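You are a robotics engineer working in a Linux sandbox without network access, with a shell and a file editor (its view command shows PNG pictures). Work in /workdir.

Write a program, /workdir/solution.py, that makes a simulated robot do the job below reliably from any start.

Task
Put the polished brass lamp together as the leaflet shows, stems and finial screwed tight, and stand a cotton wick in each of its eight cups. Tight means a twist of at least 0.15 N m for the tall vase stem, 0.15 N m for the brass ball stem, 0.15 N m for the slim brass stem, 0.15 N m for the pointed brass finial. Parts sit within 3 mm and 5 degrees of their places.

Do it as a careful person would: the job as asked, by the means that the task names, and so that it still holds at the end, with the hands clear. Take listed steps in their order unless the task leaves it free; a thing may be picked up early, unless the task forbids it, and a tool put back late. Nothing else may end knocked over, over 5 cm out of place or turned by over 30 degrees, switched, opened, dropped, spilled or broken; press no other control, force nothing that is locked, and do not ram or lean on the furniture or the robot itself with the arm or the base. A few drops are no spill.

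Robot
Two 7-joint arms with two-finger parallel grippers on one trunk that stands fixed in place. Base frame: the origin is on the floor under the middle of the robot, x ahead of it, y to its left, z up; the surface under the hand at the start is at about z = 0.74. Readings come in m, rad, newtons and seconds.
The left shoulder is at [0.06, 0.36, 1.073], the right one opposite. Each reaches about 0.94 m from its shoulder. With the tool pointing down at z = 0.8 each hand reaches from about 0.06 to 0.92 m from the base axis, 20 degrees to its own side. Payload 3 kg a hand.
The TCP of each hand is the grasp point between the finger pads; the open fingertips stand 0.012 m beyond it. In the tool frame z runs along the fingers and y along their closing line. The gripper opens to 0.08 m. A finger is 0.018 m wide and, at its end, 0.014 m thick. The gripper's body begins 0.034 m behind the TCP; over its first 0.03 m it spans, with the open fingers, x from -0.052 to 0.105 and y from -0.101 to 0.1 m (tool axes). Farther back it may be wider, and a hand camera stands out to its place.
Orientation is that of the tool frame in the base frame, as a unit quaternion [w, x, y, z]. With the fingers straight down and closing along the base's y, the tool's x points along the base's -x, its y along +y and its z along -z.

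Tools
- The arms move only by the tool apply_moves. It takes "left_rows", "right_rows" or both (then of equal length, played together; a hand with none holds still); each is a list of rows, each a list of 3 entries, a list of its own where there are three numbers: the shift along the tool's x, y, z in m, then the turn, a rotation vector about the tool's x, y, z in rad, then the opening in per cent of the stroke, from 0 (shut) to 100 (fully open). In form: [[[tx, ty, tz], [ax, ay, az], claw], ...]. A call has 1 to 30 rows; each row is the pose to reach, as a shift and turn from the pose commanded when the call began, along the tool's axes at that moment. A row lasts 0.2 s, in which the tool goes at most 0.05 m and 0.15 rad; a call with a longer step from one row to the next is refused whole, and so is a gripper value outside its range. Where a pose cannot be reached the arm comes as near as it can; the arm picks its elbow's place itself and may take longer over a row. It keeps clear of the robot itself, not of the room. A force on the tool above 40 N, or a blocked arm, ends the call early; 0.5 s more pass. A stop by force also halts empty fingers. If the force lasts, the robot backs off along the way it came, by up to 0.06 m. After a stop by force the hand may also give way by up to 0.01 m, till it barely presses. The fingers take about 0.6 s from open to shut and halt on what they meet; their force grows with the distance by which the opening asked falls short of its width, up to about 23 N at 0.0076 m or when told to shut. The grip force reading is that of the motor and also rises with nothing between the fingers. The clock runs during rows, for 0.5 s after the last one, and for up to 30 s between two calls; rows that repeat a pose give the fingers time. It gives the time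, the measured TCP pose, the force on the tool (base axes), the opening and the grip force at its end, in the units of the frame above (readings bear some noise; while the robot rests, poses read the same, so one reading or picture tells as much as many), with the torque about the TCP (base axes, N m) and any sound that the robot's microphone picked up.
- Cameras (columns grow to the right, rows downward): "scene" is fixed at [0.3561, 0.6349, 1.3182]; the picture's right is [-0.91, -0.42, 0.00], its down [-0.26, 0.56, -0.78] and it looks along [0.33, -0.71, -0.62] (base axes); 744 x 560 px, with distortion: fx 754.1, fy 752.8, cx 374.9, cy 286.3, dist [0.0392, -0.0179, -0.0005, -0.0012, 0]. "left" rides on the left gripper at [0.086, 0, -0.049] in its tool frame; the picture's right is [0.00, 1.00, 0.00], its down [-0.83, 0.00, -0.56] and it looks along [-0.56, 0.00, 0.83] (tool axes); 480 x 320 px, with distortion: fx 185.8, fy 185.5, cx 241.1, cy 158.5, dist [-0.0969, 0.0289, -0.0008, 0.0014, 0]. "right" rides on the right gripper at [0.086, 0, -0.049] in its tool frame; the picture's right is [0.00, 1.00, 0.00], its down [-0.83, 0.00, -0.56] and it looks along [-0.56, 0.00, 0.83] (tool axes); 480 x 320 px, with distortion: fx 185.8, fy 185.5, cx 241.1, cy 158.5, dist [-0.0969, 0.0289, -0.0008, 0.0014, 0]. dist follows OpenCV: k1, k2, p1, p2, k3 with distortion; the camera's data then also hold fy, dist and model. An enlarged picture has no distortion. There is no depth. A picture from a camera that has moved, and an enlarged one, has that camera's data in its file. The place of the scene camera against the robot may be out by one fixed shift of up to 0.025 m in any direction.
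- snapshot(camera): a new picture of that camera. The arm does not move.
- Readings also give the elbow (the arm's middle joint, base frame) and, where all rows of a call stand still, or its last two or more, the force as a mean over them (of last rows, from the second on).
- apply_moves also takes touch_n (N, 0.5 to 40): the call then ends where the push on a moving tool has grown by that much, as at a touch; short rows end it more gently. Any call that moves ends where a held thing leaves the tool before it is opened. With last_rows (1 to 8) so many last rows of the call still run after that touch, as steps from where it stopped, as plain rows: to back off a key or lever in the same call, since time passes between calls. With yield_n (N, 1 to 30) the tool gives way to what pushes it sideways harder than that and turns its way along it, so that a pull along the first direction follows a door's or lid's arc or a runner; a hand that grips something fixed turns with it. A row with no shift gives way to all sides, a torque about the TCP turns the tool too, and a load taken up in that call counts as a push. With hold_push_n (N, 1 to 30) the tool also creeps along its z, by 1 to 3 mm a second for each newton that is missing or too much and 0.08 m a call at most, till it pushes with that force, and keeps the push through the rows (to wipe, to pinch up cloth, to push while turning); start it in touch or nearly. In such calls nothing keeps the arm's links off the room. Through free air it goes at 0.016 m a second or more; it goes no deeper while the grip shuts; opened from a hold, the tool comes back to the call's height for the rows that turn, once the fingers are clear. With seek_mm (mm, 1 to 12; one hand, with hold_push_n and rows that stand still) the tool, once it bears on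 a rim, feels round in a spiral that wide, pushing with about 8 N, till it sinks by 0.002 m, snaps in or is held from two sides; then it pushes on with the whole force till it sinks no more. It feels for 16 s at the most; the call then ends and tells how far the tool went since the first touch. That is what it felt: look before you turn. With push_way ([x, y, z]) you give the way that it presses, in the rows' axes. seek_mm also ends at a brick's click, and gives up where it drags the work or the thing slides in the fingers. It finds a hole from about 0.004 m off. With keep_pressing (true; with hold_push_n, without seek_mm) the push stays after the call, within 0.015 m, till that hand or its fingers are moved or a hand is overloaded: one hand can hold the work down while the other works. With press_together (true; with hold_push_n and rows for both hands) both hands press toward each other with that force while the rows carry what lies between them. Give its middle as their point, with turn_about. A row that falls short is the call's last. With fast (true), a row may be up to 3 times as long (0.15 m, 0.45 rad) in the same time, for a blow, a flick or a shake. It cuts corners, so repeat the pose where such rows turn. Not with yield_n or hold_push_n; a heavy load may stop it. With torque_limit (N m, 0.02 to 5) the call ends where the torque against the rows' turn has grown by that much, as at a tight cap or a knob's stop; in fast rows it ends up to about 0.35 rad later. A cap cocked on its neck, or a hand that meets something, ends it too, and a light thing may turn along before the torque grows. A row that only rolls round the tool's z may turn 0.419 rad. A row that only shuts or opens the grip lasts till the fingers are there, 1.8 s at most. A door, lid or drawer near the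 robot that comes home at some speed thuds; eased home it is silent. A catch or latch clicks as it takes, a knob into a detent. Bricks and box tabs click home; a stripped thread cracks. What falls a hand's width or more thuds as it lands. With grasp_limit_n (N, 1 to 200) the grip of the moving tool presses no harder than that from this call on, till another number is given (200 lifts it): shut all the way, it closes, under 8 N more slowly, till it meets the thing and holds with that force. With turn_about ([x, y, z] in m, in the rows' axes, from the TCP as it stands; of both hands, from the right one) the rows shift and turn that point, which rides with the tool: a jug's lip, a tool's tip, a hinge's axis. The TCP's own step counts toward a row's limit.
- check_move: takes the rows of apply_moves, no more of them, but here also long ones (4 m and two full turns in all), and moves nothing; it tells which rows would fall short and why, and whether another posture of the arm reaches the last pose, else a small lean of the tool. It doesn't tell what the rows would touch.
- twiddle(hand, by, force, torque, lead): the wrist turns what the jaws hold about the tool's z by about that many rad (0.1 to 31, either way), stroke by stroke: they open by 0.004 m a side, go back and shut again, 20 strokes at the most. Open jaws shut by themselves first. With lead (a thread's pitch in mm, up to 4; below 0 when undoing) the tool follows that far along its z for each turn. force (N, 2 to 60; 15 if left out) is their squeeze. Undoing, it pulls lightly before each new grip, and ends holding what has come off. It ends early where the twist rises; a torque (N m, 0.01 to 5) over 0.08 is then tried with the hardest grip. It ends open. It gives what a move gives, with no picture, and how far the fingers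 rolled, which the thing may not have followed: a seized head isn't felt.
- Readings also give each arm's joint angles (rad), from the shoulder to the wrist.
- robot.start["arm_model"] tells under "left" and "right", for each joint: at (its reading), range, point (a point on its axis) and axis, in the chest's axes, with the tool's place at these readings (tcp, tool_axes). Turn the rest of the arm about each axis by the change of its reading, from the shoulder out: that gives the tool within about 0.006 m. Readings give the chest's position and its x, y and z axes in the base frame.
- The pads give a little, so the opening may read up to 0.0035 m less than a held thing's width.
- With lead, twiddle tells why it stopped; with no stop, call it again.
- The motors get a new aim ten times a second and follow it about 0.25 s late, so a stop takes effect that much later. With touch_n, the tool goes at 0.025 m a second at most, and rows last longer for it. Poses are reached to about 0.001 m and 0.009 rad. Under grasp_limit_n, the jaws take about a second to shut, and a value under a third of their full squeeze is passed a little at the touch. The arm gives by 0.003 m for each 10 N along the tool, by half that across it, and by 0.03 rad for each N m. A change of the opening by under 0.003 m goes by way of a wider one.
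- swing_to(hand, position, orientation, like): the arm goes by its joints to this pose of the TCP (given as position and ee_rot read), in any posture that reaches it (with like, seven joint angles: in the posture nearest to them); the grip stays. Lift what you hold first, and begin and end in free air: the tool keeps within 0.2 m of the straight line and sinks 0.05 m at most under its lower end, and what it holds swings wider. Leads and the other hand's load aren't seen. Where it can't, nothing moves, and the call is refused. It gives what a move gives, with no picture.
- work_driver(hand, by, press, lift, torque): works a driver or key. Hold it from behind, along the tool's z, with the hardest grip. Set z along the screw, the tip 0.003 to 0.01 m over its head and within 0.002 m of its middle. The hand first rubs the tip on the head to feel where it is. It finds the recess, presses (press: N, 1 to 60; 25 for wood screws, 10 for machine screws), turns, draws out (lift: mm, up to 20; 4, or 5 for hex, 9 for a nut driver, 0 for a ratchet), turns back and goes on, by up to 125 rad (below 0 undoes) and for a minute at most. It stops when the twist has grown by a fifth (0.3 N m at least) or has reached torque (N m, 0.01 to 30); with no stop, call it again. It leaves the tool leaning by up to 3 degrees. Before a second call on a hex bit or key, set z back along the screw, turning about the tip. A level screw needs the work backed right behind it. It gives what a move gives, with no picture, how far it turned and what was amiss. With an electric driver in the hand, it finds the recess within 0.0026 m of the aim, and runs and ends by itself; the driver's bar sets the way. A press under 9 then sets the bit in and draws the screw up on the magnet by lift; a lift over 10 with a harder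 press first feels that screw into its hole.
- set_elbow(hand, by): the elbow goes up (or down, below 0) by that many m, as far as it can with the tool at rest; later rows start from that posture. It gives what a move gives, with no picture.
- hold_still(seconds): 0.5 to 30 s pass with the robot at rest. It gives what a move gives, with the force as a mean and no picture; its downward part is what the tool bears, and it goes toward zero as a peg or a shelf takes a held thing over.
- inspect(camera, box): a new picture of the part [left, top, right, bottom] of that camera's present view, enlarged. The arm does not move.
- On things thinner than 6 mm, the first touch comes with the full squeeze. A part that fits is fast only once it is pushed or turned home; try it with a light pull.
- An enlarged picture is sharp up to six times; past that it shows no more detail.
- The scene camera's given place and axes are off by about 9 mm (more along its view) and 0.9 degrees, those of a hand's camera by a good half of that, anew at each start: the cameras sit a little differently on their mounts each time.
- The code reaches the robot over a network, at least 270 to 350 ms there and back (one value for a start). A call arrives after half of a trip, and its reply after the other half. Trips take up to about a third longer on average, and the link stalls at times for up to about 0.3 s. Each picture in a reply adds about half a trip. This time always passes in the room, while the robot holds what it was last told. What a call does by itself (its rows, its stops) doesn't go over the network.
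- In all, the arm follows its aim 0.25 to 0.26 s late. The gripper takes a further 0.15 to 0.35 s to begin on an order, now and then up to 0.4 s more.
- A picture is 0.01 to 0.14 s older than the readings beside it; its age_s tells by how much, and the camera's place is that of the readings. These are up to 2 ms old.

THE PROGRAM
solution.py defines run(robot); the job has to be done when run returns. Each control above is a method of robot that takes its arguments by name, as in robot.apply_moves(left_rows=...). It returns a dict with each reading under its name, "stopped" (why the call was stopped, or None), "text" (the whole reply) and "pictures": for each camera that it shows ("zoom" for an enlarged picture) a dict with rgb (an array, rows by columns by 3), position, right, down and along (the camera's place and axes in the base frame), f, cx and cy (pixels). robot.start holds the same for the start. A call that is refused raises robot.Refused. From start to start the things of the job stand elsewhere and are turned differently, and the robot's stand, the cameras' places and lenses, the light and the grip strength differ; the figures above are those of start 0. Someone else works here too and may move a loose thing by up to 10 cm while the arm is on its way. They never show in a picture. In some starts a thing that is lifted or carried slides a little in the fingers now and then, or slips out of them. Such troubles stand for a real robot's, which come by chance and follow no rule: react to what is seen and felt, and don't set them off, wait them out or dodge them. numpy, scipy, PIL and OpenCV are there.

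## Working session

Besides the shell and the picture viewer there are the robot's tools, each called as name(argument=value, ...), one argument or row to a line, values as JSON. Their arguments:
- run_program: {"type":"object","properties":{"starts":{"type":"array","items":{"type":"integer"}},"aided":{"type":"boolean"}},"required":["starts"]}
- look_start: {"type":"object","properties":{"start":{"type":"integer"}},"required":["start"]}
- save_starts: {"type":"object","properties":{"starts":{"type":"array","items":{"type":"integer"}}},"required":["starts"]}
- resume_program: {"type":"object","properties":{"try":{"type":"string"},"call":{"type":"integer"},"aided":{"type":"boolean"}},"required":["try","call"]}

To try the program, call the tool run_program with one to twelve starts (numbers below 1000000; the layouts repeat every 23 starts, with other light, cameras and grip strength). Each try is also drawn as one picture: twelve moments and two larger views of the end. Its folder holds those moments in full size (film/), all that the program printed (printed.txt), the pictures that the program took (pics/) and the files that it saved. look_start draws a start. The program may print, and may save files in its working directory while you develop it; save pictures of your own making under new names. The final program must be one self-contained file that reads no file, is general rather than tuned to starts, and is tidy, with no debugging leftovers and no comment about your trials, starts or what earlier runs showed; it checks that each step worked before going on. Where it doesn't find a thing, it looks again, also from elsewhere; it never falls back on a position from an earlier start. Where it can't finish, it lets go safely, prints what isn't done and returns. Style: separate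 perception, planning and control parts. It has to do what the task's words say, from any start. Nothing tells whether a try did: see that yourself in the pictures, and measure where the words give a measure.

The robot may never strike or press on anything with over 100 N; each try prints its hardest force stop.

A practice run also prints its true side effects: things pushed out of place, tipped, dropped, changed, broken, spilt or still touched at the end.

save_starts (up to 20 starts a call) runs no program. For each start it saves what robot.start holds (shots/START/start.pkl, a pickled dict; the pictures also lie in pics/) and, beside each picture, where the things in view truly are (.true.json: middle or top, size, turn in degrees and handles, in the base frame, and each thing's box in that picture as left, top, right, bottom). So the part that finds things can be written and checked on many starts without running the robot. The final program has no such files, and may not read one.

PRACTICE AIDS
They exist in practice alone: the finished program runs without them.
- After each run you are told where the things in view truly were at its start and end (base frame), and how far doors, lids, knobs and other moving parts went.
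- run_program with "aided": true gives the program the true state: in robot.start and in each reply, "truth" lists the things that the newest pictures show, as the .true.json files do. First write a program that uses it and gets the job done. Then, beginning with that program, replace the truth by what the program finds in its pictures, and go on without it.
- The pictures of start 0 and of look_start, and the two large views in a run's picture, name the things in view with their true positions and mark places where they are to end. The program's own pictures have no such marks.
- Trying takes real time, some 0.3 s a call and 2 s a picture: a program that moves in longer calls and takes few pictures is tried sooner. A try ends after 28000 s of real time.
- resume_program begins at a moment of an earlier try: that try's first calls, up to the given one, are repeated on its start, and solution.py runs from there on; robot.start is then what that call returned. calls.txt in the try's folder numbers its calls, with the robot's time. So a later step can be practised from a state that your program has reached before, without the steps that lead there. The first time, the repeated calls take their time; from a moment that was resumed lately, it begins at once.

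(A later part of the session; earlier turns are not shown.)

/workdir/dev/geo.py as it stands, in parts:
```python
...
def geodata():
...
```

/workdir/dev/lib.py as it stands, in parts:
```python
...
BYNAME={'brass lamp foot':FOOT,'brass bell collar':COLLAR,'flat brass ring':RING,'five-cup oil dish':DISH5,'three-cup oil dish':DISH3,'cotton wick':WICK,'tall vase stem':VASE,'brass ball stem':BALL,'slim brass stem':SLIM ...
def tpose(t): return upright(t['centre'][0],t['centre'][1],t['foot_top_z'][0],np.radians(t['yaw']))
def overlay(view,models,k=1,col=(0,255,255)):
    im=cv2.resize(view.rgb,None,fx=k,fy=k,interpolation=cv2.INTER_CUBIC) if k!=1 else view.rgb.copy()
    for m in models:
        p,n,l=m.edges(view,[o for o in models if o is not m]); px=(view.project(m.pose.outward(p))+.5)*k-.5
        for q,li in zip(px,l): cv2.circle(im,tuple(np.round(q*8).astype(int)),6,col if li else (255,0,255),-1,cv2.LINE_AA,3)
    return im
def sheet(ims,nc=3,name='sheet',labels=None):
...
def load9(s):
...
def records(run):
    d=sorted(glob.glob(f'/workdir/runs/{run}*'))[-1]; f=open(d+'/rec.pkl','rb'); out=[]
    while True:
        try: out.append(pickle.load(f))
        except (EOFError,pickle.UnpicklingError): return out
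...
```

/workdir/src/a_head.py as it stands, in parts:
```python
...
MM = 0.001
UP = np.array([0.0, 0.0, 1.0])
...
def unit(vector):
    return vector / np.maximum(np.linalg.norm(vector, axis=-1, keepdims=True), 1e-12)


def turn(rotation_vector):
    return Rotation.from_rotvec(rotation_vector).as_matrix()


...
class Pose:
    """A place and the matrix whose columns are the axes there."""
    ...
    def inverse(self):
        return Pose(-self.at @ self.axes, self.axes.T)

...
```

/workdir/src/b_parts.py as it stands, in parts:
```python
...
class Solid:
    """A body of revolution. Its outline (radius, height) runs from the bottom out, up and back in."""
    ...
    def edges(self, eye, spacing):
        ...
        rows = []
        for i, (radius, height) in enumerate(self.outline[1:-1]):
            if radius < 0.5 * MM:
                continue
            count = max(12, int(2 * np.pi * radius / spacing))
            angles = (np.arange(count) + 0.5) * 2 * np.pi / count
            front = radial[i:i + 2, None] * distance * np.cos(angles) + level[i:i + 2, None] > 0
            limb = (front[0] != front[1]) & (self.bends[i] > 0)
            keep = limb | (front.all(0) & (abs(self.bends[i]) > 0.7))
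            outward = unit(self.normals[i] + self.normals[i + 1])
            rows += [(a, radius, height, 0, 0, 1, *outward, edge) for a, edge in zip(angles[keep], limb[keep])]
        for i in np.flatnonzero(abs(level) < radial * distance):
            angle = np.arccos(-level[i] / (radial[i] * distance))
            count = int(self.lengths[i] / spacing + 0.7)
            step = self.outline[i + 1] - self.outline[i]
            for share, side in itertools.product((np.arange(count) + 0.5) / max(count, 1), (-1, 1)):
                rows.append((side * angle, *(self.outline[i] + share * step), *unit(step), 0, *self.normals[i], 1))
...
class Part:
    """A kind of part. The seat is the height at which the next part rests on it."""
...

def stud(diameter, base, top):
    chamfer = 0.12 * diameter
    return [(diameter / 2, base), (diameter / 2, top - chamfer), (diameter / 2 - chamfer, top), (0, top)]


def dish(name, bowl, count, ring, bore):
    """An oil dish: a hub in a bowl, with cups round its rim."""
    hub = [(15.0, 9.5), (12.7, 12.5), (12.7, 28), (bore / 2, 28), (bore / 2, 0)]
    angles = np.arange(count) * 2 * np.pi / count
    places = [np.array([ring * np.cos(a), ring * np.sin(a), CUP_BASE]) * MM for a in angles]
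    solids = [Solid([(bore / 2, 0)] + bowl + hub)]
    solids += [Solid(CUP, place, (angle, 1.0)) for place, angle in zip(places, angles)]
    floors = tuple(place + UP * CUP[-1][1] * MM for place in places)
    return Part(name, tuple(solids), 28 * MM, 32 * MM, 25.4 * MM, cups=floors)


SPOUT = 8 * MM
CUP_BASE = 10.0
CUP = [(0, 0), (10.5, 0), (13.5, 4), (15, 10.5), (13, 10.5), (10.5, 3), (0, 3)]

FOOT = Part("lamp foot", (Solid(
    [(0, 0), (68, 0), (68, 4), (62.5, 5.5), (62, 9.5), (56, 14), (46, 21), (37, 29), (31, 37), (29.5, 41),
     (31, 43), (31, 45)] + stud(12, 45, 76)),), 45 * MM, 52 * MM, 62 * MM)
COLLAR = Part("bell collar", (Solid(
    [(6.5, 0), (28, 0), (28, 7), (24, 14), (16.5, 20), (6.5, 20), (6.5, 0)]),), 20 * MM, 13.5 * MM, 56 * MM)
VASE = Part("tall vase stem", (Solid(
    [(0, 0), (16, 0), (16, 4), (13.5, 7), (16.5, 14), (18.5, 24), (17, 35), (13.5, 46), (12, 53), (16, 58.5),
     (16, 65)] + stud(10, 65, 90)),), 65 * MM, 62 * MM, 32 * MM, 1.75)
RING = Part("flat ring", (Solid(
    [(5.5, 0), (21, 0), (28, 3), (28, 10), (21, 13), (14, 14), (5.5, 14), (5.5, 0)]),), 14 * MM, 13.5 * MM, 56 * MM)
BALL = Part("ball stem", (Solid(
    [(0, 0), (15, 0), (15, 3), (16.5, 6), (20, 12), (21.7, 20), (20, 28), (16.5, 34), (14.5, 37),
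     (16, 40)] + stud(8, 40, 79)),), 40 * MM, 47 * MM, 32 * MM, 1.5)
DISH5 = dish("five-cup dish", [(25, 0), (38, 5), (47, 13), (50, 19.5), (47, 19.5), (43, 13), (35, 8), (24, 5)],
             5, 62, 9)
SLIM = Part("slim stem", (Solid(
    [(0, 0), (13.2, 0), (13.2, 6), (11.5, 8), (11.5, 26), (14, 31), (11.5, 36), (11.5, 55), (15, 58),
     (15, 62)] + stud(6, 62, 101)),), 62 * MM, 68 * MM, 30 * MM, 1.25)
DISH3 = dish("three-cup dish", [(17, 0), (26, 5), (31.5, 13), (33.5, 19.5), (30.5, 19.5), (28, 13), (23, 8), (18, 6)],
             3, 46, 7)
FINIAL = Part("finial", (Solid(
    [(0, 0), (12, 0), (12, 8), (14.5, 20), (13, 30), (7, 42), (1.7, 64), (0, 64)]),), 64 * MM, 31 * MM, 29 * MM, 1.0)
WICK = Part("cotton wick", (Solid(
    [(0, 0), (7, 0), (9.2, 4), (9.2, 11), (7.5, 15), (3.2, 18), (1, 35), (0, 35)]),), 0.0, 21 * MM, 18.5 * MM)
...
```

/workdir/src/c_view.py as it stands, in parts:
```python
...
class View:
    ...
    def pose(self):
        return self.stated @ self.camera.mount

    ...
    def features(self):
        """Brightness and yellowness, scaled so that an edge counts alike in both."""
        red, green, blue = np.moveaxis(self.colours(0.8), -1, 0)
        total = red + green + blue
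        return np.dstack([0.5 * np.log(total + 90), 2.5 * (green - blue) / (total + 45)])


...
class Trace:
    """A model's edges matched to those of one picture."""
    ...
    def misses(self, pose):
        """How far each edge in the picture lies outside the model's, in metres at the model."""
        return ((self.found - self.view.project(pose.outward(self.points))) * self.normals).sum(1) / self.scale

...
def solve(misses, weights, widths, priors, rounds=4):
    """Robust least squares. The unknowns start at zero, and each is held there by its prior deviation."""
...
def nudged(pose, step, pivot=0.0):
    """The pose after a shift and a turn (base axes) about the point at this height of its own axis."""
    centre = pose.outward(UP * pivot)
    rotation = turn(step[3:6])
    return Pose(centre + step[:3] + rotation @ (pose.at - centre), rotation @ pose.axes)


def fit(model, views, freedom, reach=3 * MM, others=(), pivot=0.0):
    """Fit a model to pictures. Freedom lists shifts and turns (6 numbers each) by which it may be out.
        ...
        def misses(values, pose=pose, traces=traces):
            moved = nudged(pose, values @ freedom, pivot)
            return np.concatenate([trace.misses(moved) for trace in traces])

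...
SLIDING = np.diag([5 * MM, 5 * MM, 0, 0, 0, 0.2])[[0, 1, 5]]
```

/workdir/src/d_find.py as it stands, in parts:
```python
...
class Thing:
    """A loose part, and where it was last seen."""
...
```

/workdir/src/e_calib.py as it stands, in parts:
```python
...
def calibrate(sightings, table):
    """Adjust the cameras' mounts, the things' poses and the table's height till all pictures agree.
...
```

View /workdir/tmp/sheet.png

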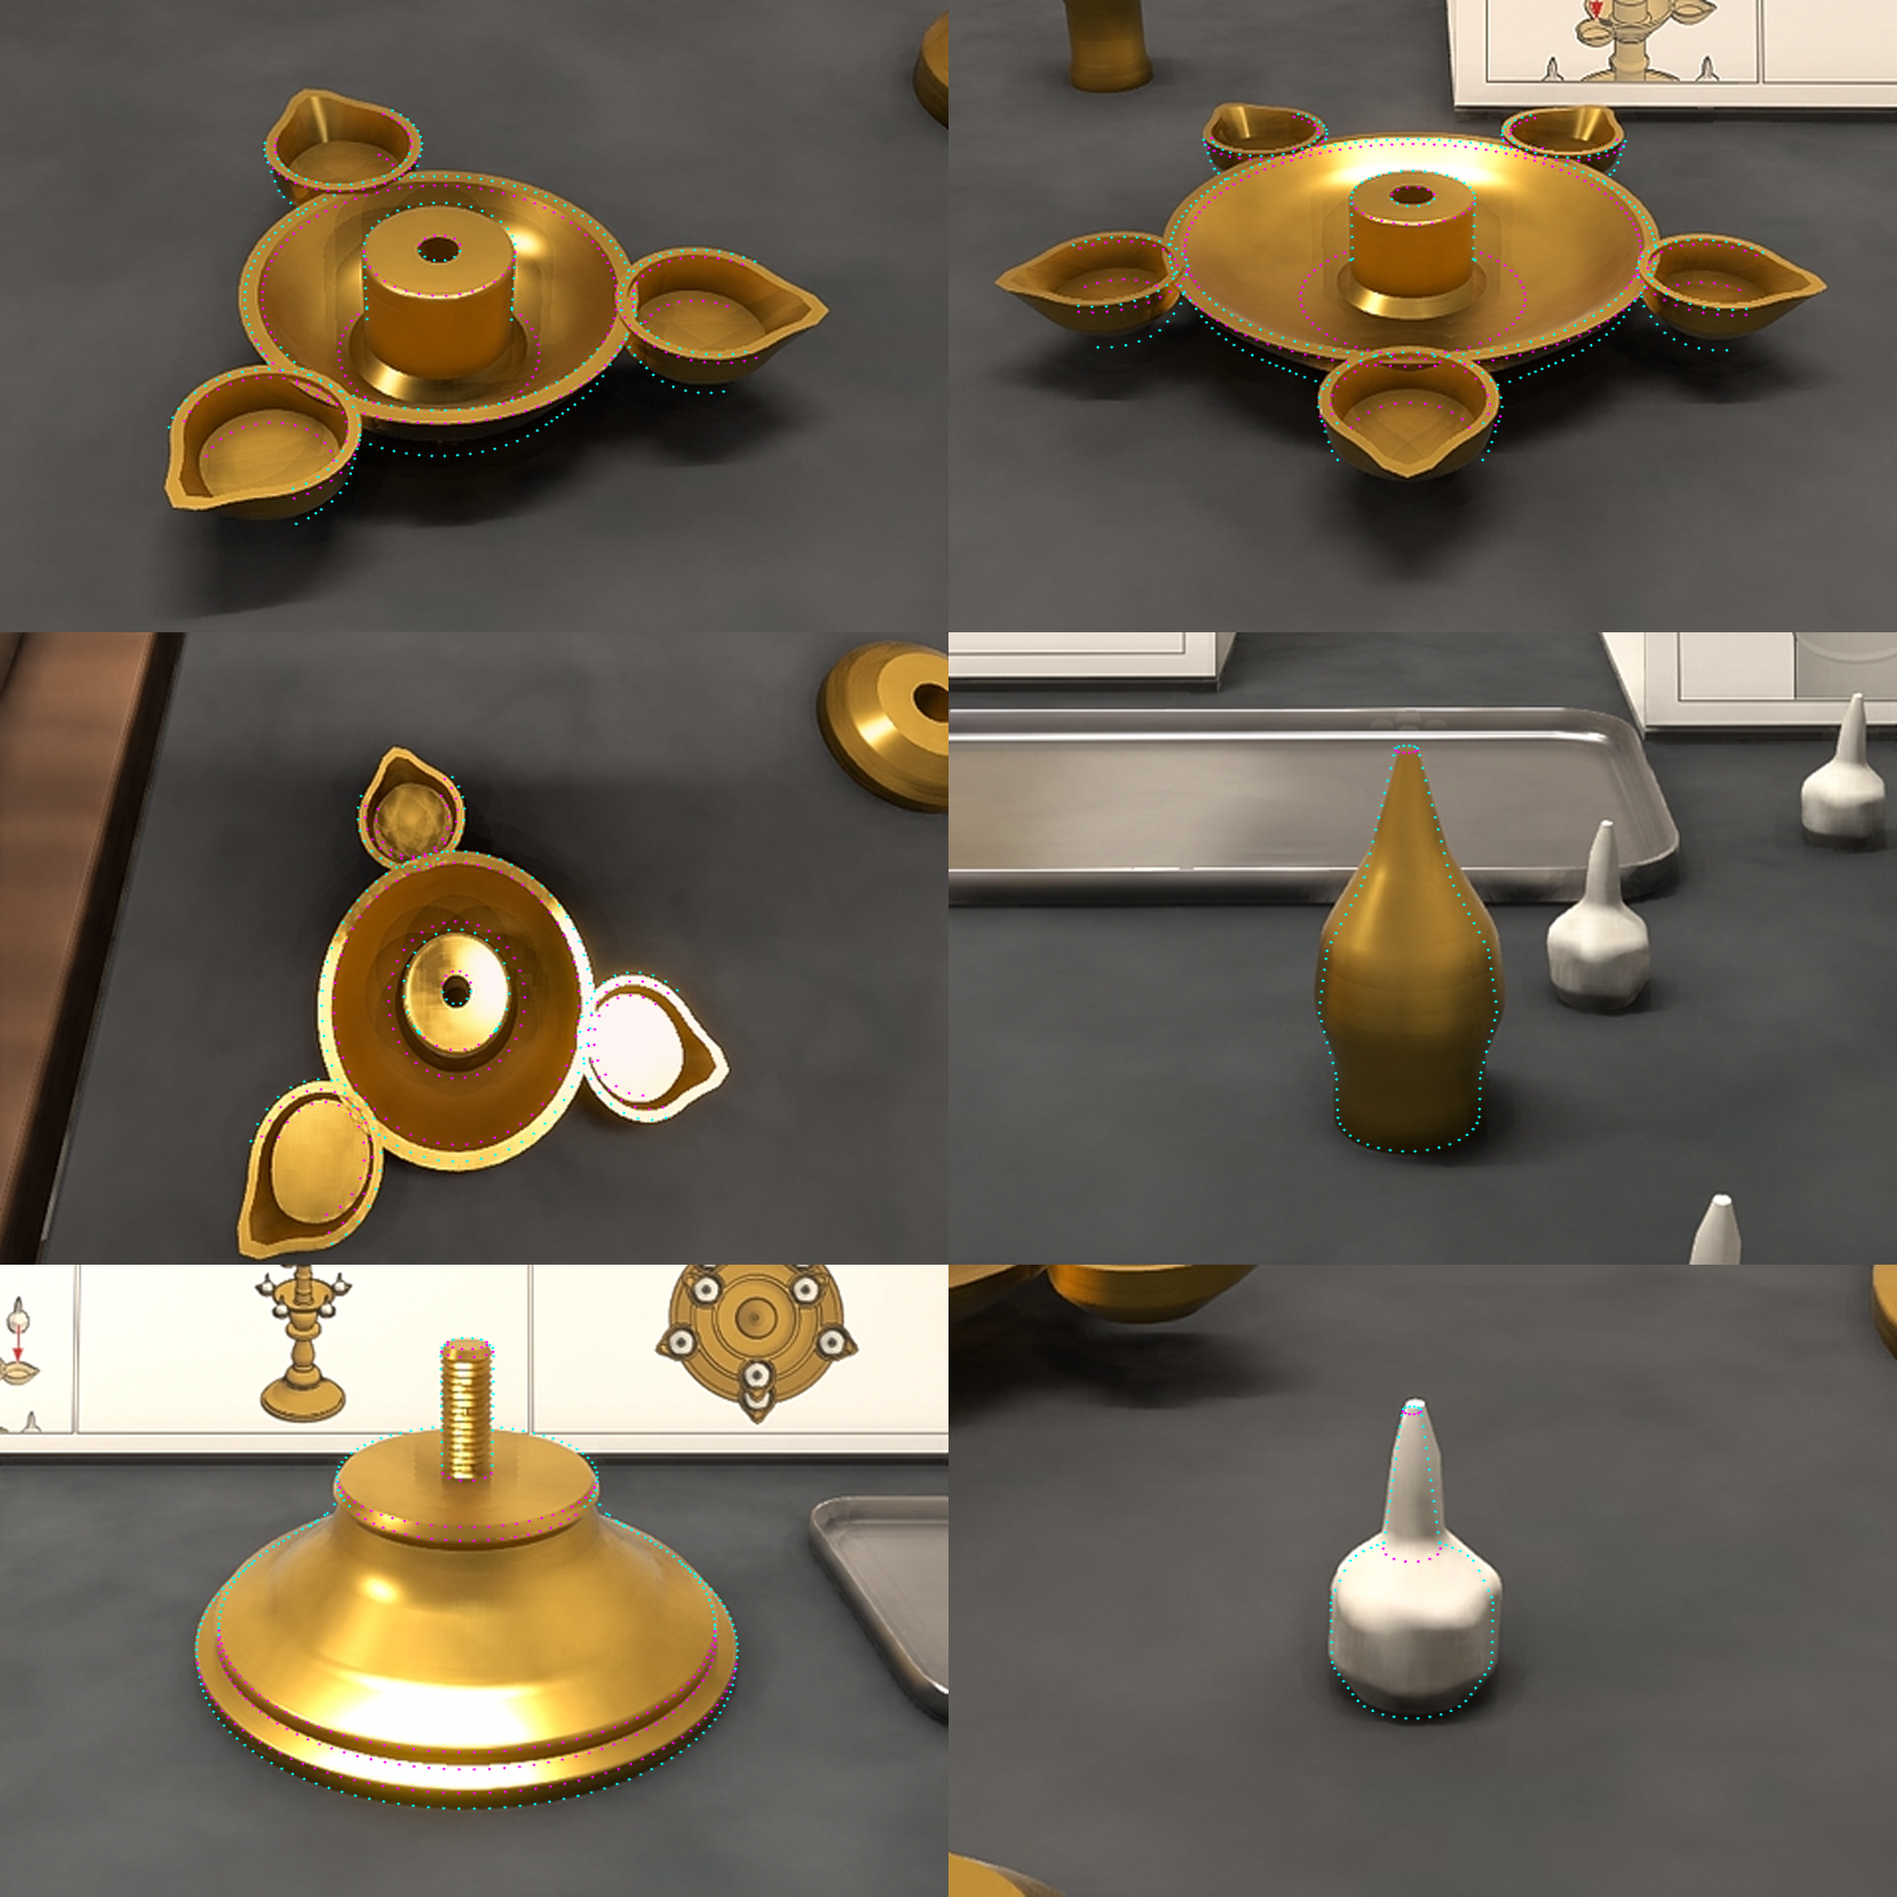

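```bash
cd /workdir; sed -i 's/(abs(self.bends\[i\]) > 0.7)/(abs(self.bends[i]) > 0.6)/' src/c_view.py src/b_parts.py
cat > dev/refine.py <<'E'
import sys
src=open('/workdir/dev/geo.py').read().split("if __name__")[0]; exec(src)
# (r,z,flags): r / z fixed when the letter is given
def st(d,b,t): return [(d/2*.97,b,'z'),(d/2*.97,t-.12*d,''),(d/2*.78,t,'z'),(0,t,'rz')]
O={
'FOOT':[(0,0,'rz'),(68,0,'z'),(68,3,''),(67,4.3,''),(62.5,5.2,''),(62.5,9.3,''),(56,15,''),(47,22,''),(38,29,''),(32,35,''),(29,39.5,''),(31,41.5,''),(31,43.3,''),(29.8,45,'z')]+st(12,45,76),
'COLLAR':[(6.5,0,'rz'),(27.5,0,'z'),(28,3,''),(28,7,''),(24,14,''),(16.5,20,'z'),(6.5,20,'z'),(6.5,0,'rz')],
'VASE':[(0,0,'rz'),(16,0,'z'),(16,4,''),(14,7,''),(16.5,14,''),(18,19,''),(18.5,24,''),(18,29,''),(17,35,''),(14,46,''),(12,54,''),(16,58,''),(16,65,'z')]+st(10,65,90),
'RING':[(5.5,0,'rz'),(25,0,'z'),(27.5,2,''),(28,5,''),(27.8,8,''),(26,10.5,''),(21,13,''),(14,14,'z'),(5.5,14,'z'),(5.5,0,'rz')],
'BALL':[(0,0,'rz'),(15,0,'z'),(15,3,''),(16.5,6,''),(20,12,''),(21.3,16,''),(21.7,20,''),(21.3,24,''),(20,28,''),(16.5,34,''),(14.5,37,''),(16,38.5,''),(16,40,'z')]+st(8,40,79),
'SLIM':[(0,0,'rz'),(13.2,0,'z'),(13.2,6,''),(11.5,9,''),(11.5,25,''),(13.4,28,''),(14,31,''),(13.4,34,''),(11.5,37,''),(11.5,54,''),(15,58,''),(15,62,'z')]+st(6,62,101),
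'FINIAL':[(0,0,'rz'),(12.5,0,'z'),(12.5,11,''),(14.3,16,''),(15,22,''),(14.6,28,''),(12.5,34,''),(7.5,42,''),(4.5,52,''),(1.7,64,''),(0,64,'r')],
'WICK':[(0,0,'rz'),(7,0,'z'),(9.2,4,''),(9.5,8,''),(9.3,13,''),(7,16,''),(3.4,19,''),(2.7,28,''),(1,35,'z'),(0,35,'rz')],
'DISH5':[(4.5,0,'rz'),(18,0,'rz'),(34,5,''),(45,12,''),(50.3,17.5,''),(50.3,20,''),(47.3,20,''),(43,14.5,'rz'),(35,10.5,'rz'),(25,8.5,'rz'),(16,8,''),(12.7,11.5,''),(12.7,27.3,''),(12.2,28,'z'),(4.5,28,'z'),(4.5,0,'rz')],
'DISH3':[(3.5,0,'rz'),(15,0,'rz'),(24,5,''),(30,12,''),(34,17.5,''),(34,20,''),(31,20,''),(28,14.5,'rz'),(24,10.5,'rz'),(20,8.5,'rz'),(16,8,''),(12.7,11.5,''),(12.7,27.3,''),(12.2,28,'z'),(3.5,28,'z'),(3.5,0,'rz')],
'CUP':[(0,12.5,'r'),(9,12.5,''),(13,15,''),(15,21,''),(13,21,''),(11,14.5,''),(0,14.5,'r')],
}
X={k:np.array([p[:2] for p in v],float) for k,v in O.items()}; X0={k:v.copy() for k,v in X.items()}
RG={'DISH5':62.,'DISH3':46.}
def mk(k):
    s=[Solid(X[k])]
    if k in RG:
        n=5 if k=='DISH5' else 3
        s+=[Solid(X['CUP'],np.array([np.cos(a),np.sin(a),0])*RG[k]*MM,(a,1.15)) for a in np.arange(n)*2*np.pi/n]
    return tuple(s)
KEY={globals()[k]:k for k in O if k!='CUP'}
def rebuild():
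    for p,k in KEY.items(): object.__setattr__(p,'solids',mk(k))
rebuild()
sets=[geodata()]
for s in (0,1,2,7,13,16):
    T,S,cams=load9(s)
    th={t['name']:Thing(BYNAME[t['name']],tpose(t)) for t in T if 'wick' not in t['name']}
    sg=[(x['view'],th[x['tag'].split(' ',1)[1]]) for x in S if x['tag'].startswith(('zoom','cal')) and 'wick' not in x['tag']]
    sets.append((sg,cams,calibrate(sg,.74)))
idx={};pri=[]
def var(key,p):
    if key not in idx: idx[key]=len(pri); pri.append(p)
    return idx[key]
F={v:v.features() for sg,_,_ in sets for v,t in sg}
tbs=[s[2] for s in sets]
import scipy.sparse as sp
for it,width in enumerate(np.array([2,1.5,1.2,1,.8,.7,.6,.6])*MM):
    R=[];C=[];D=[];E=[];W=[];n=0
    for si,(sg,cams,_) in enumerate(sets):
      for v,t in sg:
        tr=Trace(v,F[v],t.model,width); m=tr.misses(t.pose); N=len(m); k=KEY[t.part]
        if N<10: continue
        rows=n+np.arange(N)
        def add(key,p,col,sel=slice(None)): R.append(rows[sel]);C.append(np.full(len(rows[sel]),var(key,p)));D.append(col[sel])
        m0=v.camera.mount
        for j in range(6):
            e=np.zeros(6);e[j]=1e-5; v.camera.mount=m0@Pose(e[:3],turn(e[3:])); add(('m',id(v.camera),j),.01,(tr.misses(t.pose)-m)/1e-5); v.camera.mount=m0
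        for j in (0,1,2,5):
            e=np.zeros(6);e[j]=1e-5
            if j==5 and not t.part.cups: continue
            add(('t',si) if j==2 else ('p',id(t),j),.01 if j<5 else .1,(tr.misses(nudged(t.pose,e))-m)/1e-5)
        P=tr.points; best=np.full(N,9.);info=np.zeros((N,3));rad=np.zeros((N,3));ring=np.zeros((N,3))
        for q,s in enumerate(t.part.solids):
            L=P-s.at; rz=np.c_[np.hypot(L[:,0],L[:,1]),L[:,2]]; a=s.outline[:-1];b=np.diff(s.outline,axis=0)
            u=np.clip(((rz[:,None]-a)*b).sum(-1)/(b*b).sum(-1),0,1); d=np.linalg.norm(rz[:,None]-a-u[...,None]*b,axis=-1); j=d.argmin(1); dd=d[np.arange(N),j]; w=dd<best
            best[w]=dd[w]; info[w]=np.c_[np.full(N,q),j,u[np.arange(N),j]][w]; rad[w]=unit(L*(1,1,0))[w]; ring[w]=unit(s.at*(1,1,0))
        def dm(dirs):
            tr.points=P+1e-5*dirs; o=(tr.misses(t.pose)-m)/1e-5; tr.points=P; return o
        dr,dz=dm(rad),dm(UP)
        if k in RG: add(('R',k),.002,dm(ring))
        for kk,sel in((k,info[:,0]==0),('CUP',info[:,0]>0)):
            for j,pt in enumerate(O[kk]):
                w=sel*((info[:,1]==j)*(1-info[:,2])+(info[:,1]==j-1)*info[:,2]); s=w>1e-3
                if s.any():
                    if 'r' not in pt[2]: add(('v',kk,j,0),.0004,dr*w,s)
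                    if 'z' not in pt[2]: add(('v',kk,j,1),.0003,dz*w,s)
        wd=max(.4*width,.8/tr.scale); E.append(m); W.append(tr.clear*np.where(tr.limb,1,.5)*wd**2/(wd**2+m**2)**2*.05); n+=N
    J=sp.csr_matrix((np.concatenate(D),(np.concatenate(R),np.concatenate(C))),(n,len(pri))); E=np.concatenate(E);W=np.concatenate(W)
    b=-J.T@(W*E); A=(J.T@sp.diags(W)@J).toarray()+np.diag(np.array(pri)**-2.)
    for key,i in idx.items():
        if key[0]=='v': b[i]-=(X[key[1]][key[2],key[3]]-X0[key[1]][key[2],key[3]])*MM/(.0012**2)
    x=np.linalg.solve(A,b)*1.3
    for key,i in idx.items():
        if key[0]=='v': X[key[1]][key[2],key[3]]+=x[i]/MM
        if key[0]=='R': RG[key[1]]+=x[i]/MM
    for k in('CUP','FINIAL'): X[k][-1,1]=X[k][-2,1]
    X['CUP'][0,1]=X['CUP'][1,1]
    g=lambda *k:x[idx[k]] if k in idx else 0
    for si,(sg,cams,_) in enumerate(sets):
        tbs[si]+=g('t',si)
        for c in cams.values(): e=np.array([g('m',id(c),j) for j in range(6)]); c.mount=c.mount@Pose(e[:3],turn(e[3:]))
        for t in dict.fromkeys(t for v,t in sg): t.pose=nudged(t.pose,np.array([g('p',id(t),0),g('p',id(t),1),g('t',si),0,0,g('p',id(t),5)]))
    rebuild(); print(it,np.median(abs(E))*1000,np.round(tbs,4))
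for k in X: print(k,[tuple(float(round(a,1)) for a in p) for p in X[k]])
print(RG)
ims=[]
for p,k in [(DISH3,4),(DISH5,3),(VASE,4),(FINIAL,4),(FOOT,4),(BALL,-1),(RING,4),(COLLAR,4),(WICK,4)]:
    v,t=[s for s in sets[0][0] if s[1].part is p][k]
    ims.append(overlay(v,[t.model],2)[::-1,::-1][:,160:800].copy())
sheet(ims,3)
E
time python dev/refine.py
```

```text
0 0.38099233354190204 [0.738  0.7403 0.7396 0.74   0.7399 0.7387 0.7395]
1 0.23087377405379247 [0.7382 0.7398 0.7392 0.7395 0.7397 0.7391 0.7392]
2 0.21181451417644734 [0.7384 0.7395 0.7389 0.7392 0.7394 0.7393 0.739 ]
3 0.1814075855735942 [0.7385 0.7392 0.7387 0.7389 0.7392 0.7393 0.7387]
4 0.1657907795094802 [0.7386 0.7391 0.7385 0.7388 0.739  0.7394 0.7386]
5 0.15822609036778112 [0.7387 0.739  0.7384 0.7387 0.7389 0.7395 0.7386]
6 0.15482413824398011 [0.7387 0.739  0.7384 0.7387 0.7389 0.7396 0.7386]
7 0.15153473217156507 [0.7387 0.739  0.7384 0.7387 0.7389 0.7397 0.7386]
FOOT [(0.0, 0.0), (67.5, 0.0), (68.1, 3.3), (68.0, 4.5), (62.4, 5.5), (62.4, 10.9), (56.1, 15.1), (47.0, 22.0), (38.0, 29.0), (32.0, 35.0), (28.9, 39.6), (31.0, 41.2), (30.6, 43.3), (30.1, 45.0), (5.7, 45.0), (5.9, 74.5), (4.8, 76.0), (0.0, 76.0)]
COLLAR [(6.5, 0.0), (27.9, 0.0), (27.7, 3.0), (27.9, 7.2), (24.0, 13.8), (17.1, 20.0), (6.3, 20.0), (6.5, 0.0)]
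VASE [(0.0, 0.0), (15.7, 0.0), (15.7, 4.0), (14.2, 7.1), (16.4, 14.0), (17.9, 19.1), (18.5, 23.9), (17.3, 28.9), (16.6, 35.0), (13.9, 46.0), (12.0, 54.0), (15.4, 58.2), (16.1, 65.0), (4.8, 65.0), (4.8, 88.7), (4.0, 90.0), (0.0, 90.0)]
RING [(5.5, 0.0), (25.0, 0.0), (26.9, 1.8), (27.4, 5.2), (28.0, 9.0), (27.3, 11.2), (21.0, 13.0), (14.0, 14.0), (5.3, 14.0), (5.5, 0.0)]
BALL [(0.0, 0.0), (14.8, 0.0), (15.0, 3.0), (16.6, 5.9), (20.5, 11.9), (21.3, 15.9), (21.5, 20.0), (21.5, 24.0), (20.1, 28.0), (16.4, 34.0), (14.6, 36.8), (15.5, 38.6), (16.1, 40.0), (3.9, 40.0), (3.9, 77.7), (3.0, 79.0), (0.0, 79.0)]
SLIM [(0.0, 0.0), (12.6, 0.0), (12.7, 6.0), (11.4, 9.0), (11.2, 25.1), (12.8, 28.2), (13.6, 31.0), (13.1, 33.9), (11.2, 37.0), (11.4, 54.0), (14.6, 58.1), (15.2, 62.0), (2.8, 62.0), (2.9, 100.1), (2.0, 101.0), (0.0, 101.0)]
FINIAL [(0.0, 0.0), (12.8, 0.0), (12.2, 11.0), (13.9, 16.1), (15.4, 22.0), (14.6, 28.0), (13.3, 34.2), (7.8, 42.1), (4.5, 52.0), (1.5, 63.8), (0.0, 63.8)]
WICK [(0.0, 0.0), (7.4, 0.0), (9.6, 4.0), (9.8, 8.0), (9.5, 12.7), (7.0, 16.0), (3.5, 19.3), (2.8, 28.1), (1.1, 35.0), (0.0, 35.0)]
DISH5 [(4.5, 0.0), (18.0, 0.0), (34.0, 5.0), (45.1, 11.9), (50.1, 17.7), (51.4, 20.5), (47.8, 20.6), (43.0, 14.5), (35.0, 10.5), (25.0, 8.5), (15.9, 8.0), (12.9, 11.4), (12.8, 27.3), (12.4, 28.0), (4.0, 28.0), (4.5, 0.0)]
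DISH3 [(3.5, 0.0), (15.0, 0.0), (23.9, 5.0), (29.9, 12.0), (33.2, 17.9), (34.4, 20.6), (30.6, 20.6), (28.0, 14.5), (24.0, 10.5), (20.0, 8.5), (15.9, 8.0), (13.0, 11.4), (12.7, 27.3), (12.6, 28.0), (2.9, 28.0), (3.5, 0.0)]
CUP [(0.0, 12.4), (9.1, 12.4), (12.9, 14.7), (15.1, 21.6), (12.6, 21.5), (11.3, 15.2), (0.0, 15.2)]
{'DISH5': np.float64(62.07150406428868), 'DISH3': np.float64(45.006326761576766)}
real	1m21.626s
user	1m24.002s
sys	0m0.931s
```

View /workdir/tmp/sheet.png

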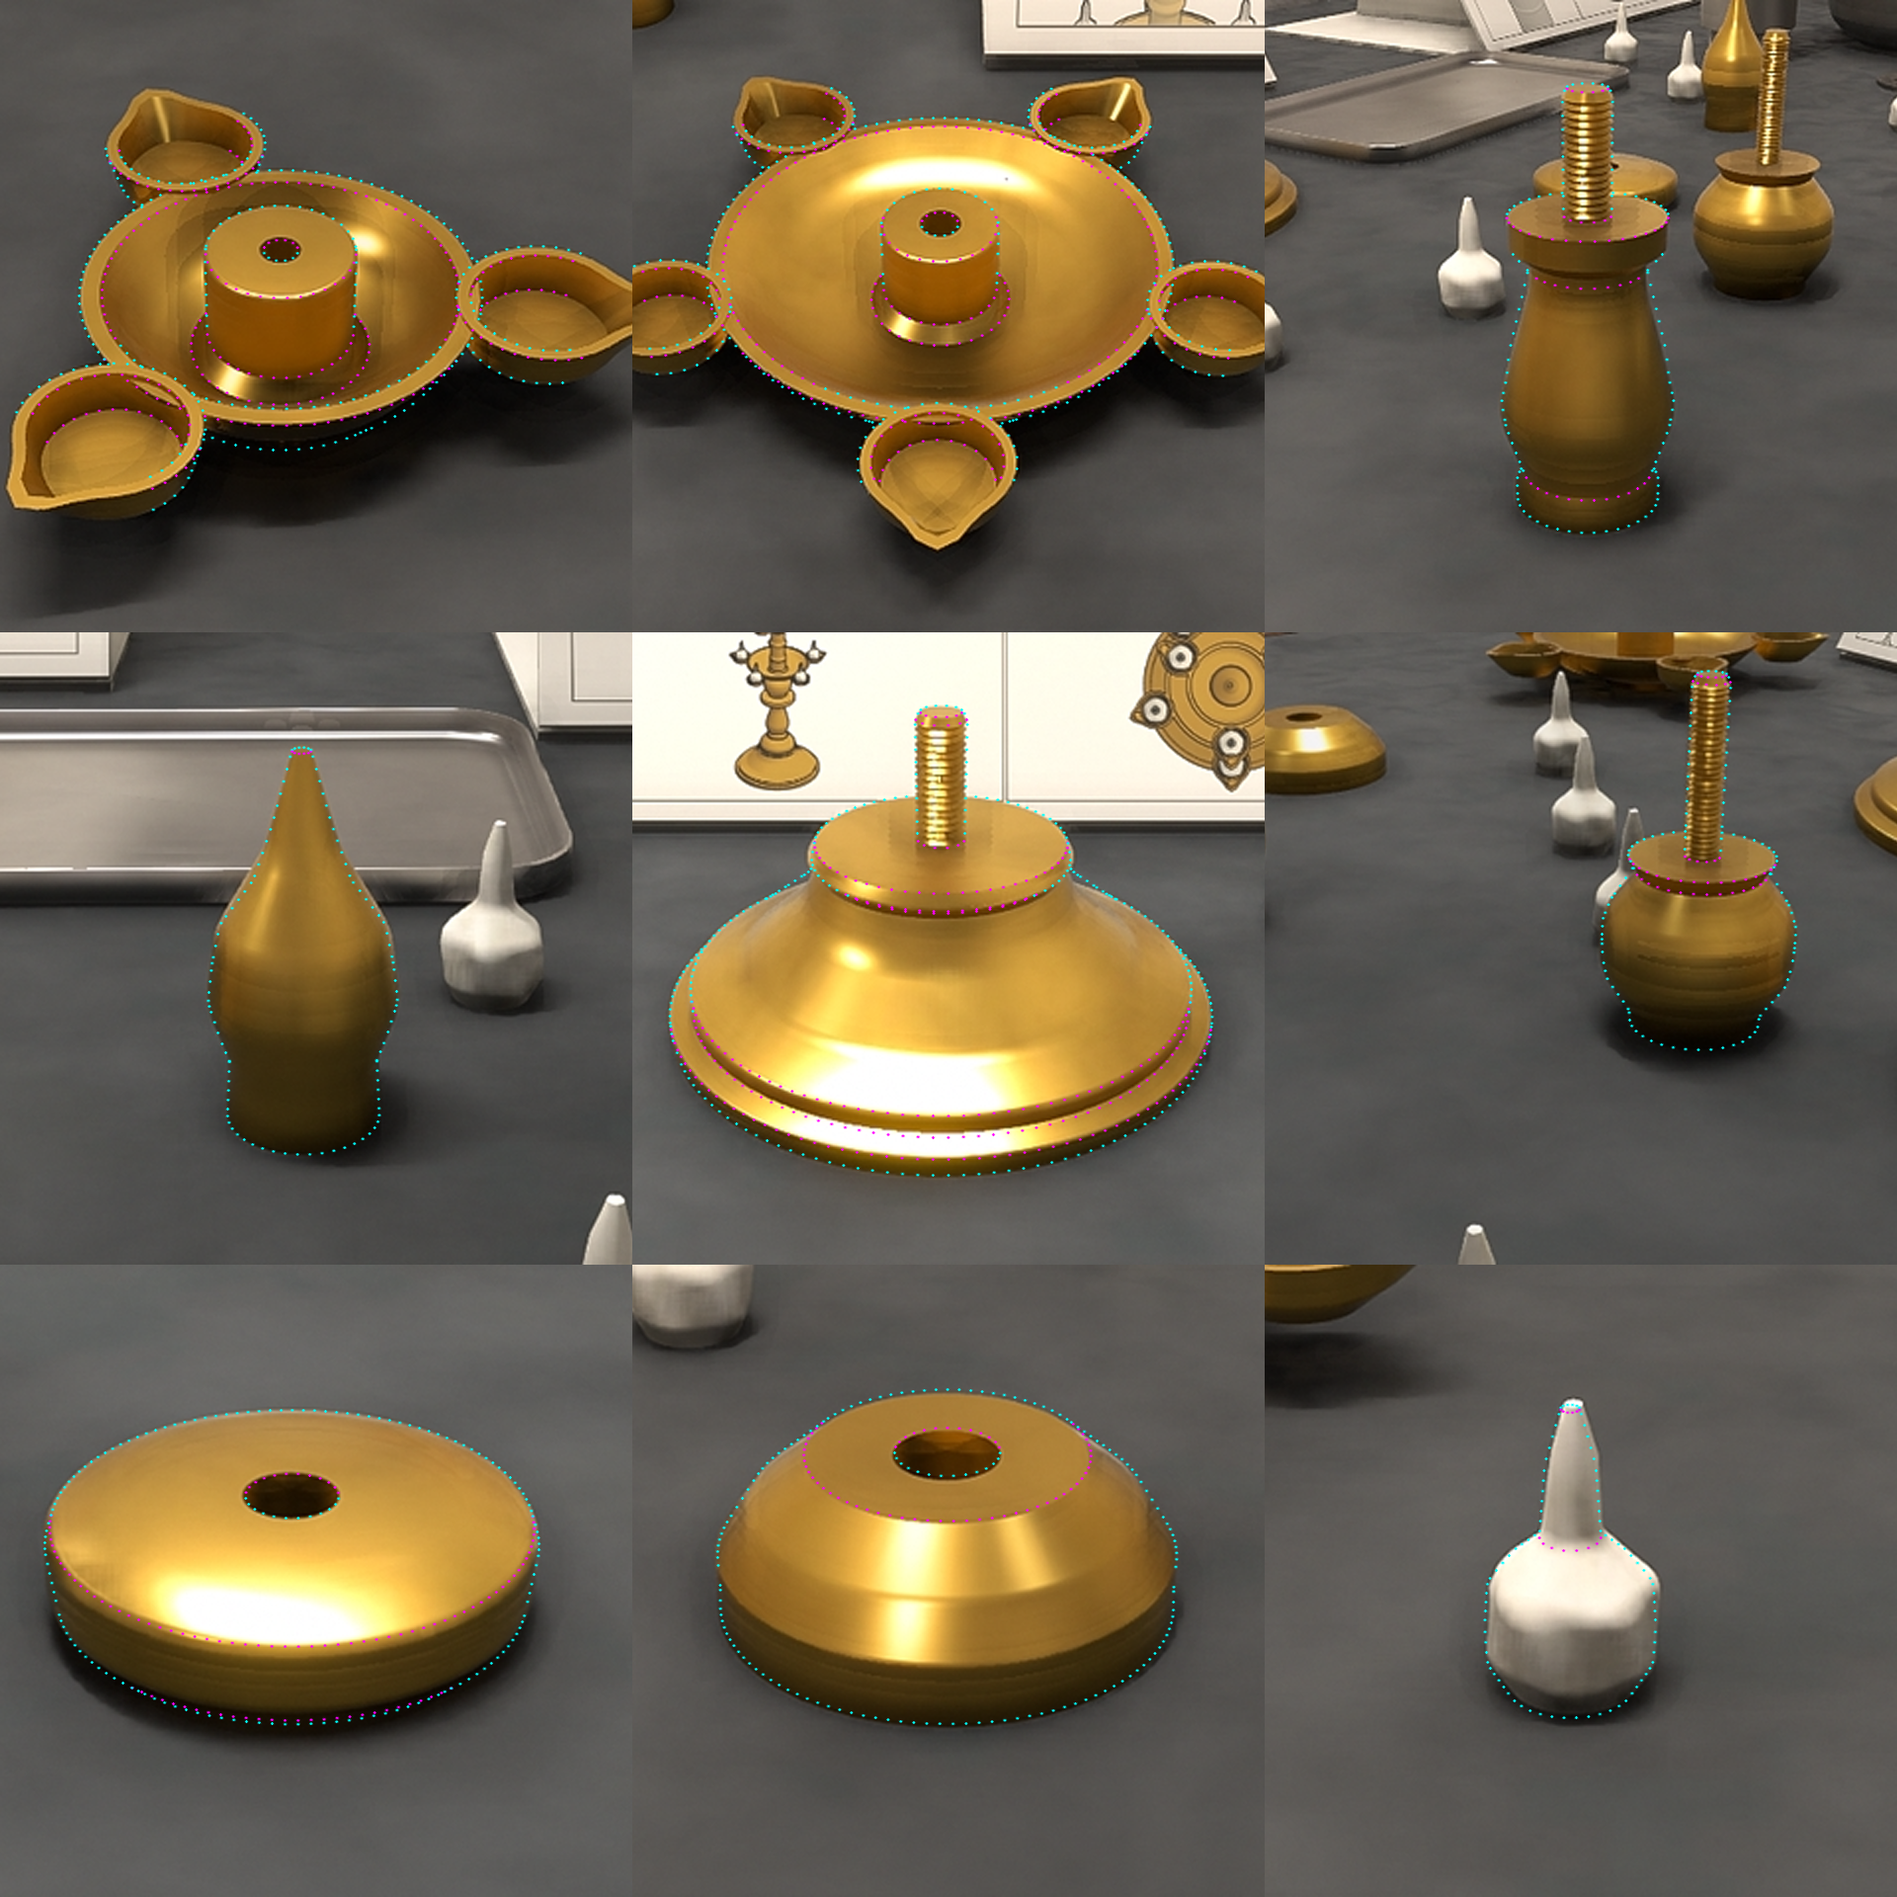

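```bash
cd /workdir; python - <<'E'
s=open('src/b_parts.py').read()
s=s[:s.index('def stud(')]+'''def stud(diameter, base, top):
    radius = 0.485 * diameter
    return [(radius, base), (radius, top - 0.13 * diameter), (0.39 * diameter, top), (0, top)]


def dish(name, bowl, count, ring, bore):
    """An oil dish: a hub in a bowl, with cups round its rim. The cups' spouts are left out."""
    hub = [(15.9, 8), (12.9, 11.4), (12.7, 28), (bore / 2, 28), (bore / 2, 0)]
    angles = np.arange(count) * 2 * np.pi / count
    places = [np.array([ring * np.cos(angle), ring * np.sin(angle), CUP_BASE]) * MM for angle in angles]
    solids = [Solid([(bore / 2, 0)] + bowl + hub)]
    solids += [Solid(CUP, place, (angle, 1.15)) for place, angle in zip(places, angles)]
    floors = tuple(place + UP * CUP[-1][1] * MM for place in places)
    return Part(name, tuple(solids), 28 * MM, 33.5 * MM, 25.4 * MM, cups=floors)


SPOUT = 7.5 * MM
CUP_BASE = 12.4
CUP = [(0, 0), (9.1, 0), (12.9, 2.3), (15.1, 9.1), (12.6, 9.1), (11.3, 2.8), (0, 2.8)]

FOOT = Part("lamp foot", (Solid(
    [(0, 0), (67.8, 0), (68, 4.4), (62.4, 5.7), (62.4, 10.9), (56.1, 15.1), (47, 22), (38, 28.5), (31, 34.5),
     (28.5, 39), (29.5, 40.5), (31, 42), (30.2, 45)] + stud(12, 45, 76)),), 45 * MM, 61 * MM, 12 * MM)
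COLLAR = Part("bell collar", (Solid(
    [(6.3, 0), (27.9, 0), (27.9, 7.2), (24, 13.8), (17.1, 20), (6.3, 20), (6.3, 0)]),), 20 * MM, 14 * MM, 56 * MM)
VASE = Part("tall vase stem", (Solid(
    [(0, 0), (15.7, 0), (15.7, 4), (14.4, 7.1), (14.8, 10), (17.7, 19.1), (18.4, 23.9), (17.6, 29), (16.6, 35),
     (13.9, 46), (12, 54), (12.5, 56.5), (16, 58.5), (16.1, 65)] + stud(10, 65, 90)),),
    65 * MM, 62 * MM, 32 * MM, 1.75)
RING = Part("flat ring", (Solid(
    [(5.3, 0), (25, 0), (26.9, 1.8), (27.6, 5.2), (28, 9), (27.3, 11.2), (21, 13), (14, 14), (5.3, 14), (5.3, 0)]),),
    14 * MM, 14 * MM, 56 * MM)
BALL = Part("ball stem", (Solid(
    [(0, 0), (14.8, 0), (15, 3), (16.6, 5.9), (20.5, 11.9), (21.3, 15.9), (21.6, 20), (21.5, 24), (20.1, 28),
     (16.4, 34), (14.6, 36.8), (16.1, 40)] + stud(8, 40, 79)),), 40 * MM, 47 * MM, 32 * MM, 1.5)
DISH5 = dish("five-cup dish", [(18, 0), (34, 5), (45, 12), (50, 17.7), (51.4, 20.5), (47.8, 20.5), (43, 14.5),
                               (35, 10.5), (25, 8.5)], 5, 62, 8.1)
SLIM = Part("slim stem", (Solid(
    [(0, 0), (12.7, 0), (12.7, 6), (11.4, 9), (11.2, 25.1), (12.8, 28.2), (13.6, 31), (13.1, 33.9), (11.2, 37),
     (11.4, 54), (12.5, 56.5), (14.8, 58.5), (15.2, 62)] + stud(6, 62, 101)),), 62 * MM, 68 * MM, 30 * MM, 1.25)
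DISH3 = dish("three-cup dish", [(15, 0), (23, 5), (29, 12), (33, 17.9), (34.4, 20.5), (30.6, 20.5), (28, 14.5),
                                (24, 10.5), (20, 8.5)], 3, 45, 6.0)
FINIAL = Part("finial", (Solid(
    [(0, 0), (12.8, 0), (12.3, 11), (13.9, 16.1), (15.3, 22), (14.8, 28), (13.3, 34.2), (7.8, 42.1), (4.5, 52),
     (1.5, 63.9), (0, 63.9)]),), 64 * MM, 31 * MM, 30 * MM, 1.0)
WICK = Part("cotton wick", (Solid(
    [(0, 0), (7.2, 0), (9.4, 4), (9.6, 8), (9.4, 12.7), (7, 16), (4.6, 18), (3.4, 20), (2.8, 28.1), (1.1, 35.2),
     (0, 35.2)]),), 0.0, 21 * MM, 18.5 * MM)
BRASS_PARTS = (FOOT, COLLAR, VASE, RING, BALL, DISH5, SLIM, DISH3, FINIAL)

'''
open('src/b_parts.py','w').write(s)
E
cat > dev/t5.py <<'E'
exec(open('/workdir/dev/geo.py').read().split("if __name__")[0])
sg,cams,tb=geodata(); print(tb)
R=records('010')
last=None
for v,t in sg:
    if t is not last: print('\n',t.part.name[:8],end=' '); last=t
    p,q=fit(t.model,[v],np.r_[np.c_[v.pose.axes.T,np.zeros((3,3))]*3*MM,SLIDING[2:]],1.5*MM)
    print(((p.at-t.pose.at)@v.pose.axes*1000).round(1),round(q,2),end='|')
print()
# settle check: stated camera place against the last tool reading
for v,t in sg[:12]: print(((v.tool.inverse()@v.stated).at*1000).round(1),end='')
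E
python dev/t5.py
```

```text
0.738638957920446

 bell col [-0.   0.2 -0.2] 1.0|[ 0.1 -0.  -0.1] 0.98|[-0.   0.1  0.3] 0.97|[-0.   0.   0.1] 0.98|[ 0.1 -0.3  0.3] 1.0|
 tall vas [ 0.   0.1 -0. ] 0.94|[ 0.1 -0.1 -0.1] 0.86|[-0.1  0.2  0.2] 0.76|[-0.  -0.1 -0.3] 0.78|[ 0.1 -0.1  0.1] 0.67|
 five-cup [-0.2 -0.1  0.4] 0.84|[0.1 0.  0.2] 0.89|[-0.1 -0.2  0.1] 0.91|[-0.1  0.  -0.2] 0.91|[ 0.1  0.2 -0.2] 0.88|
 three-cu [-0.1 -0.2  0.1] 0.91|[-0.   0.  -0.3] 0.86|[ 0. -0. -0.] 0.92|[-0.   0.  -0.2] 0.92|[0.1 0.  0.1] 0.91|
 cotton w [-0.2  2.9 -4.4] 0.96|[ 0.2 -0.3 -1.1] 1.0|[0.1 0.1 0.2] 1.0|[ 0.1 -0.6 -1.6] 0.99|[-0.3  0.4 -1.3] 1.0|
 cotton w [-0.3  2.8 -4.9] 0.92|[ 0.1  0.1 -1. ] 1.0|[ 0.1 -0.1  0. ] 1.0|[-0.  -0.4 -1.5] 1.0|[-0.   0.   0.5] 0.98|
 lamp foo [ 0.1  0.2 -0.3] 0.82|[-0.1  0.  -0.2] 0.78|[ 0.1 -0.1  0.2] 0.81|[-0.1  0.2  0.3] 0.83|[ 0.2 -0.   0.5] 0.83|
 flat rin [-0.1  0.3 -0.2] 1.0|[-0.2 -0.  -0.6] 0.99|[0.1 0.5 1.7] 0.98|[-0.   0.2  1.8] 0.98|[0.2 0.1 1.1] 0.88|
 ball ste [ 0.  -0.1  0.1] 0.92|[-0.2  0.3  0.8] 0.95|[-0.   0.4  0.8] 0.97|[0.1 0.1 1. ] 0.91|
 finial [ 0.   0.2 -0.7] 0.94|[ 0.   0.1 -0.7] 0.91|[ 0.1 -0.1 -0. ] 0.91|[-0.   0.1  0.5] 0.92|[-0.   0.1  0.8] 0.92|
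 cotton w [ 0.1  2.4 -4.1] 0.99|[ 0.  -0.3 -1.3] 1.0|[-0.1 -0.2  0.3] 0.81|[-0.  -0.3 -0. ] 0.98|[ 0.  -0.1  0.2] 0.54|
[ 85.4   0.3 -47.9][ 85.7  -0.7 -47.6][ 85.6   0.5 -47.9][ 85.   -0.2 -47.5][ 86.7   0.6 -47.9][ 85.2   0.2 -47.6][ 85.9  -0.5 -46.6][ 85.2   0.2 -48.2][ 85.3   0.1 -47.9][ 86.3   0.6 -48. ][ 85.5   0.  -47.8][ 85.6  -0.5 -47.7]
```

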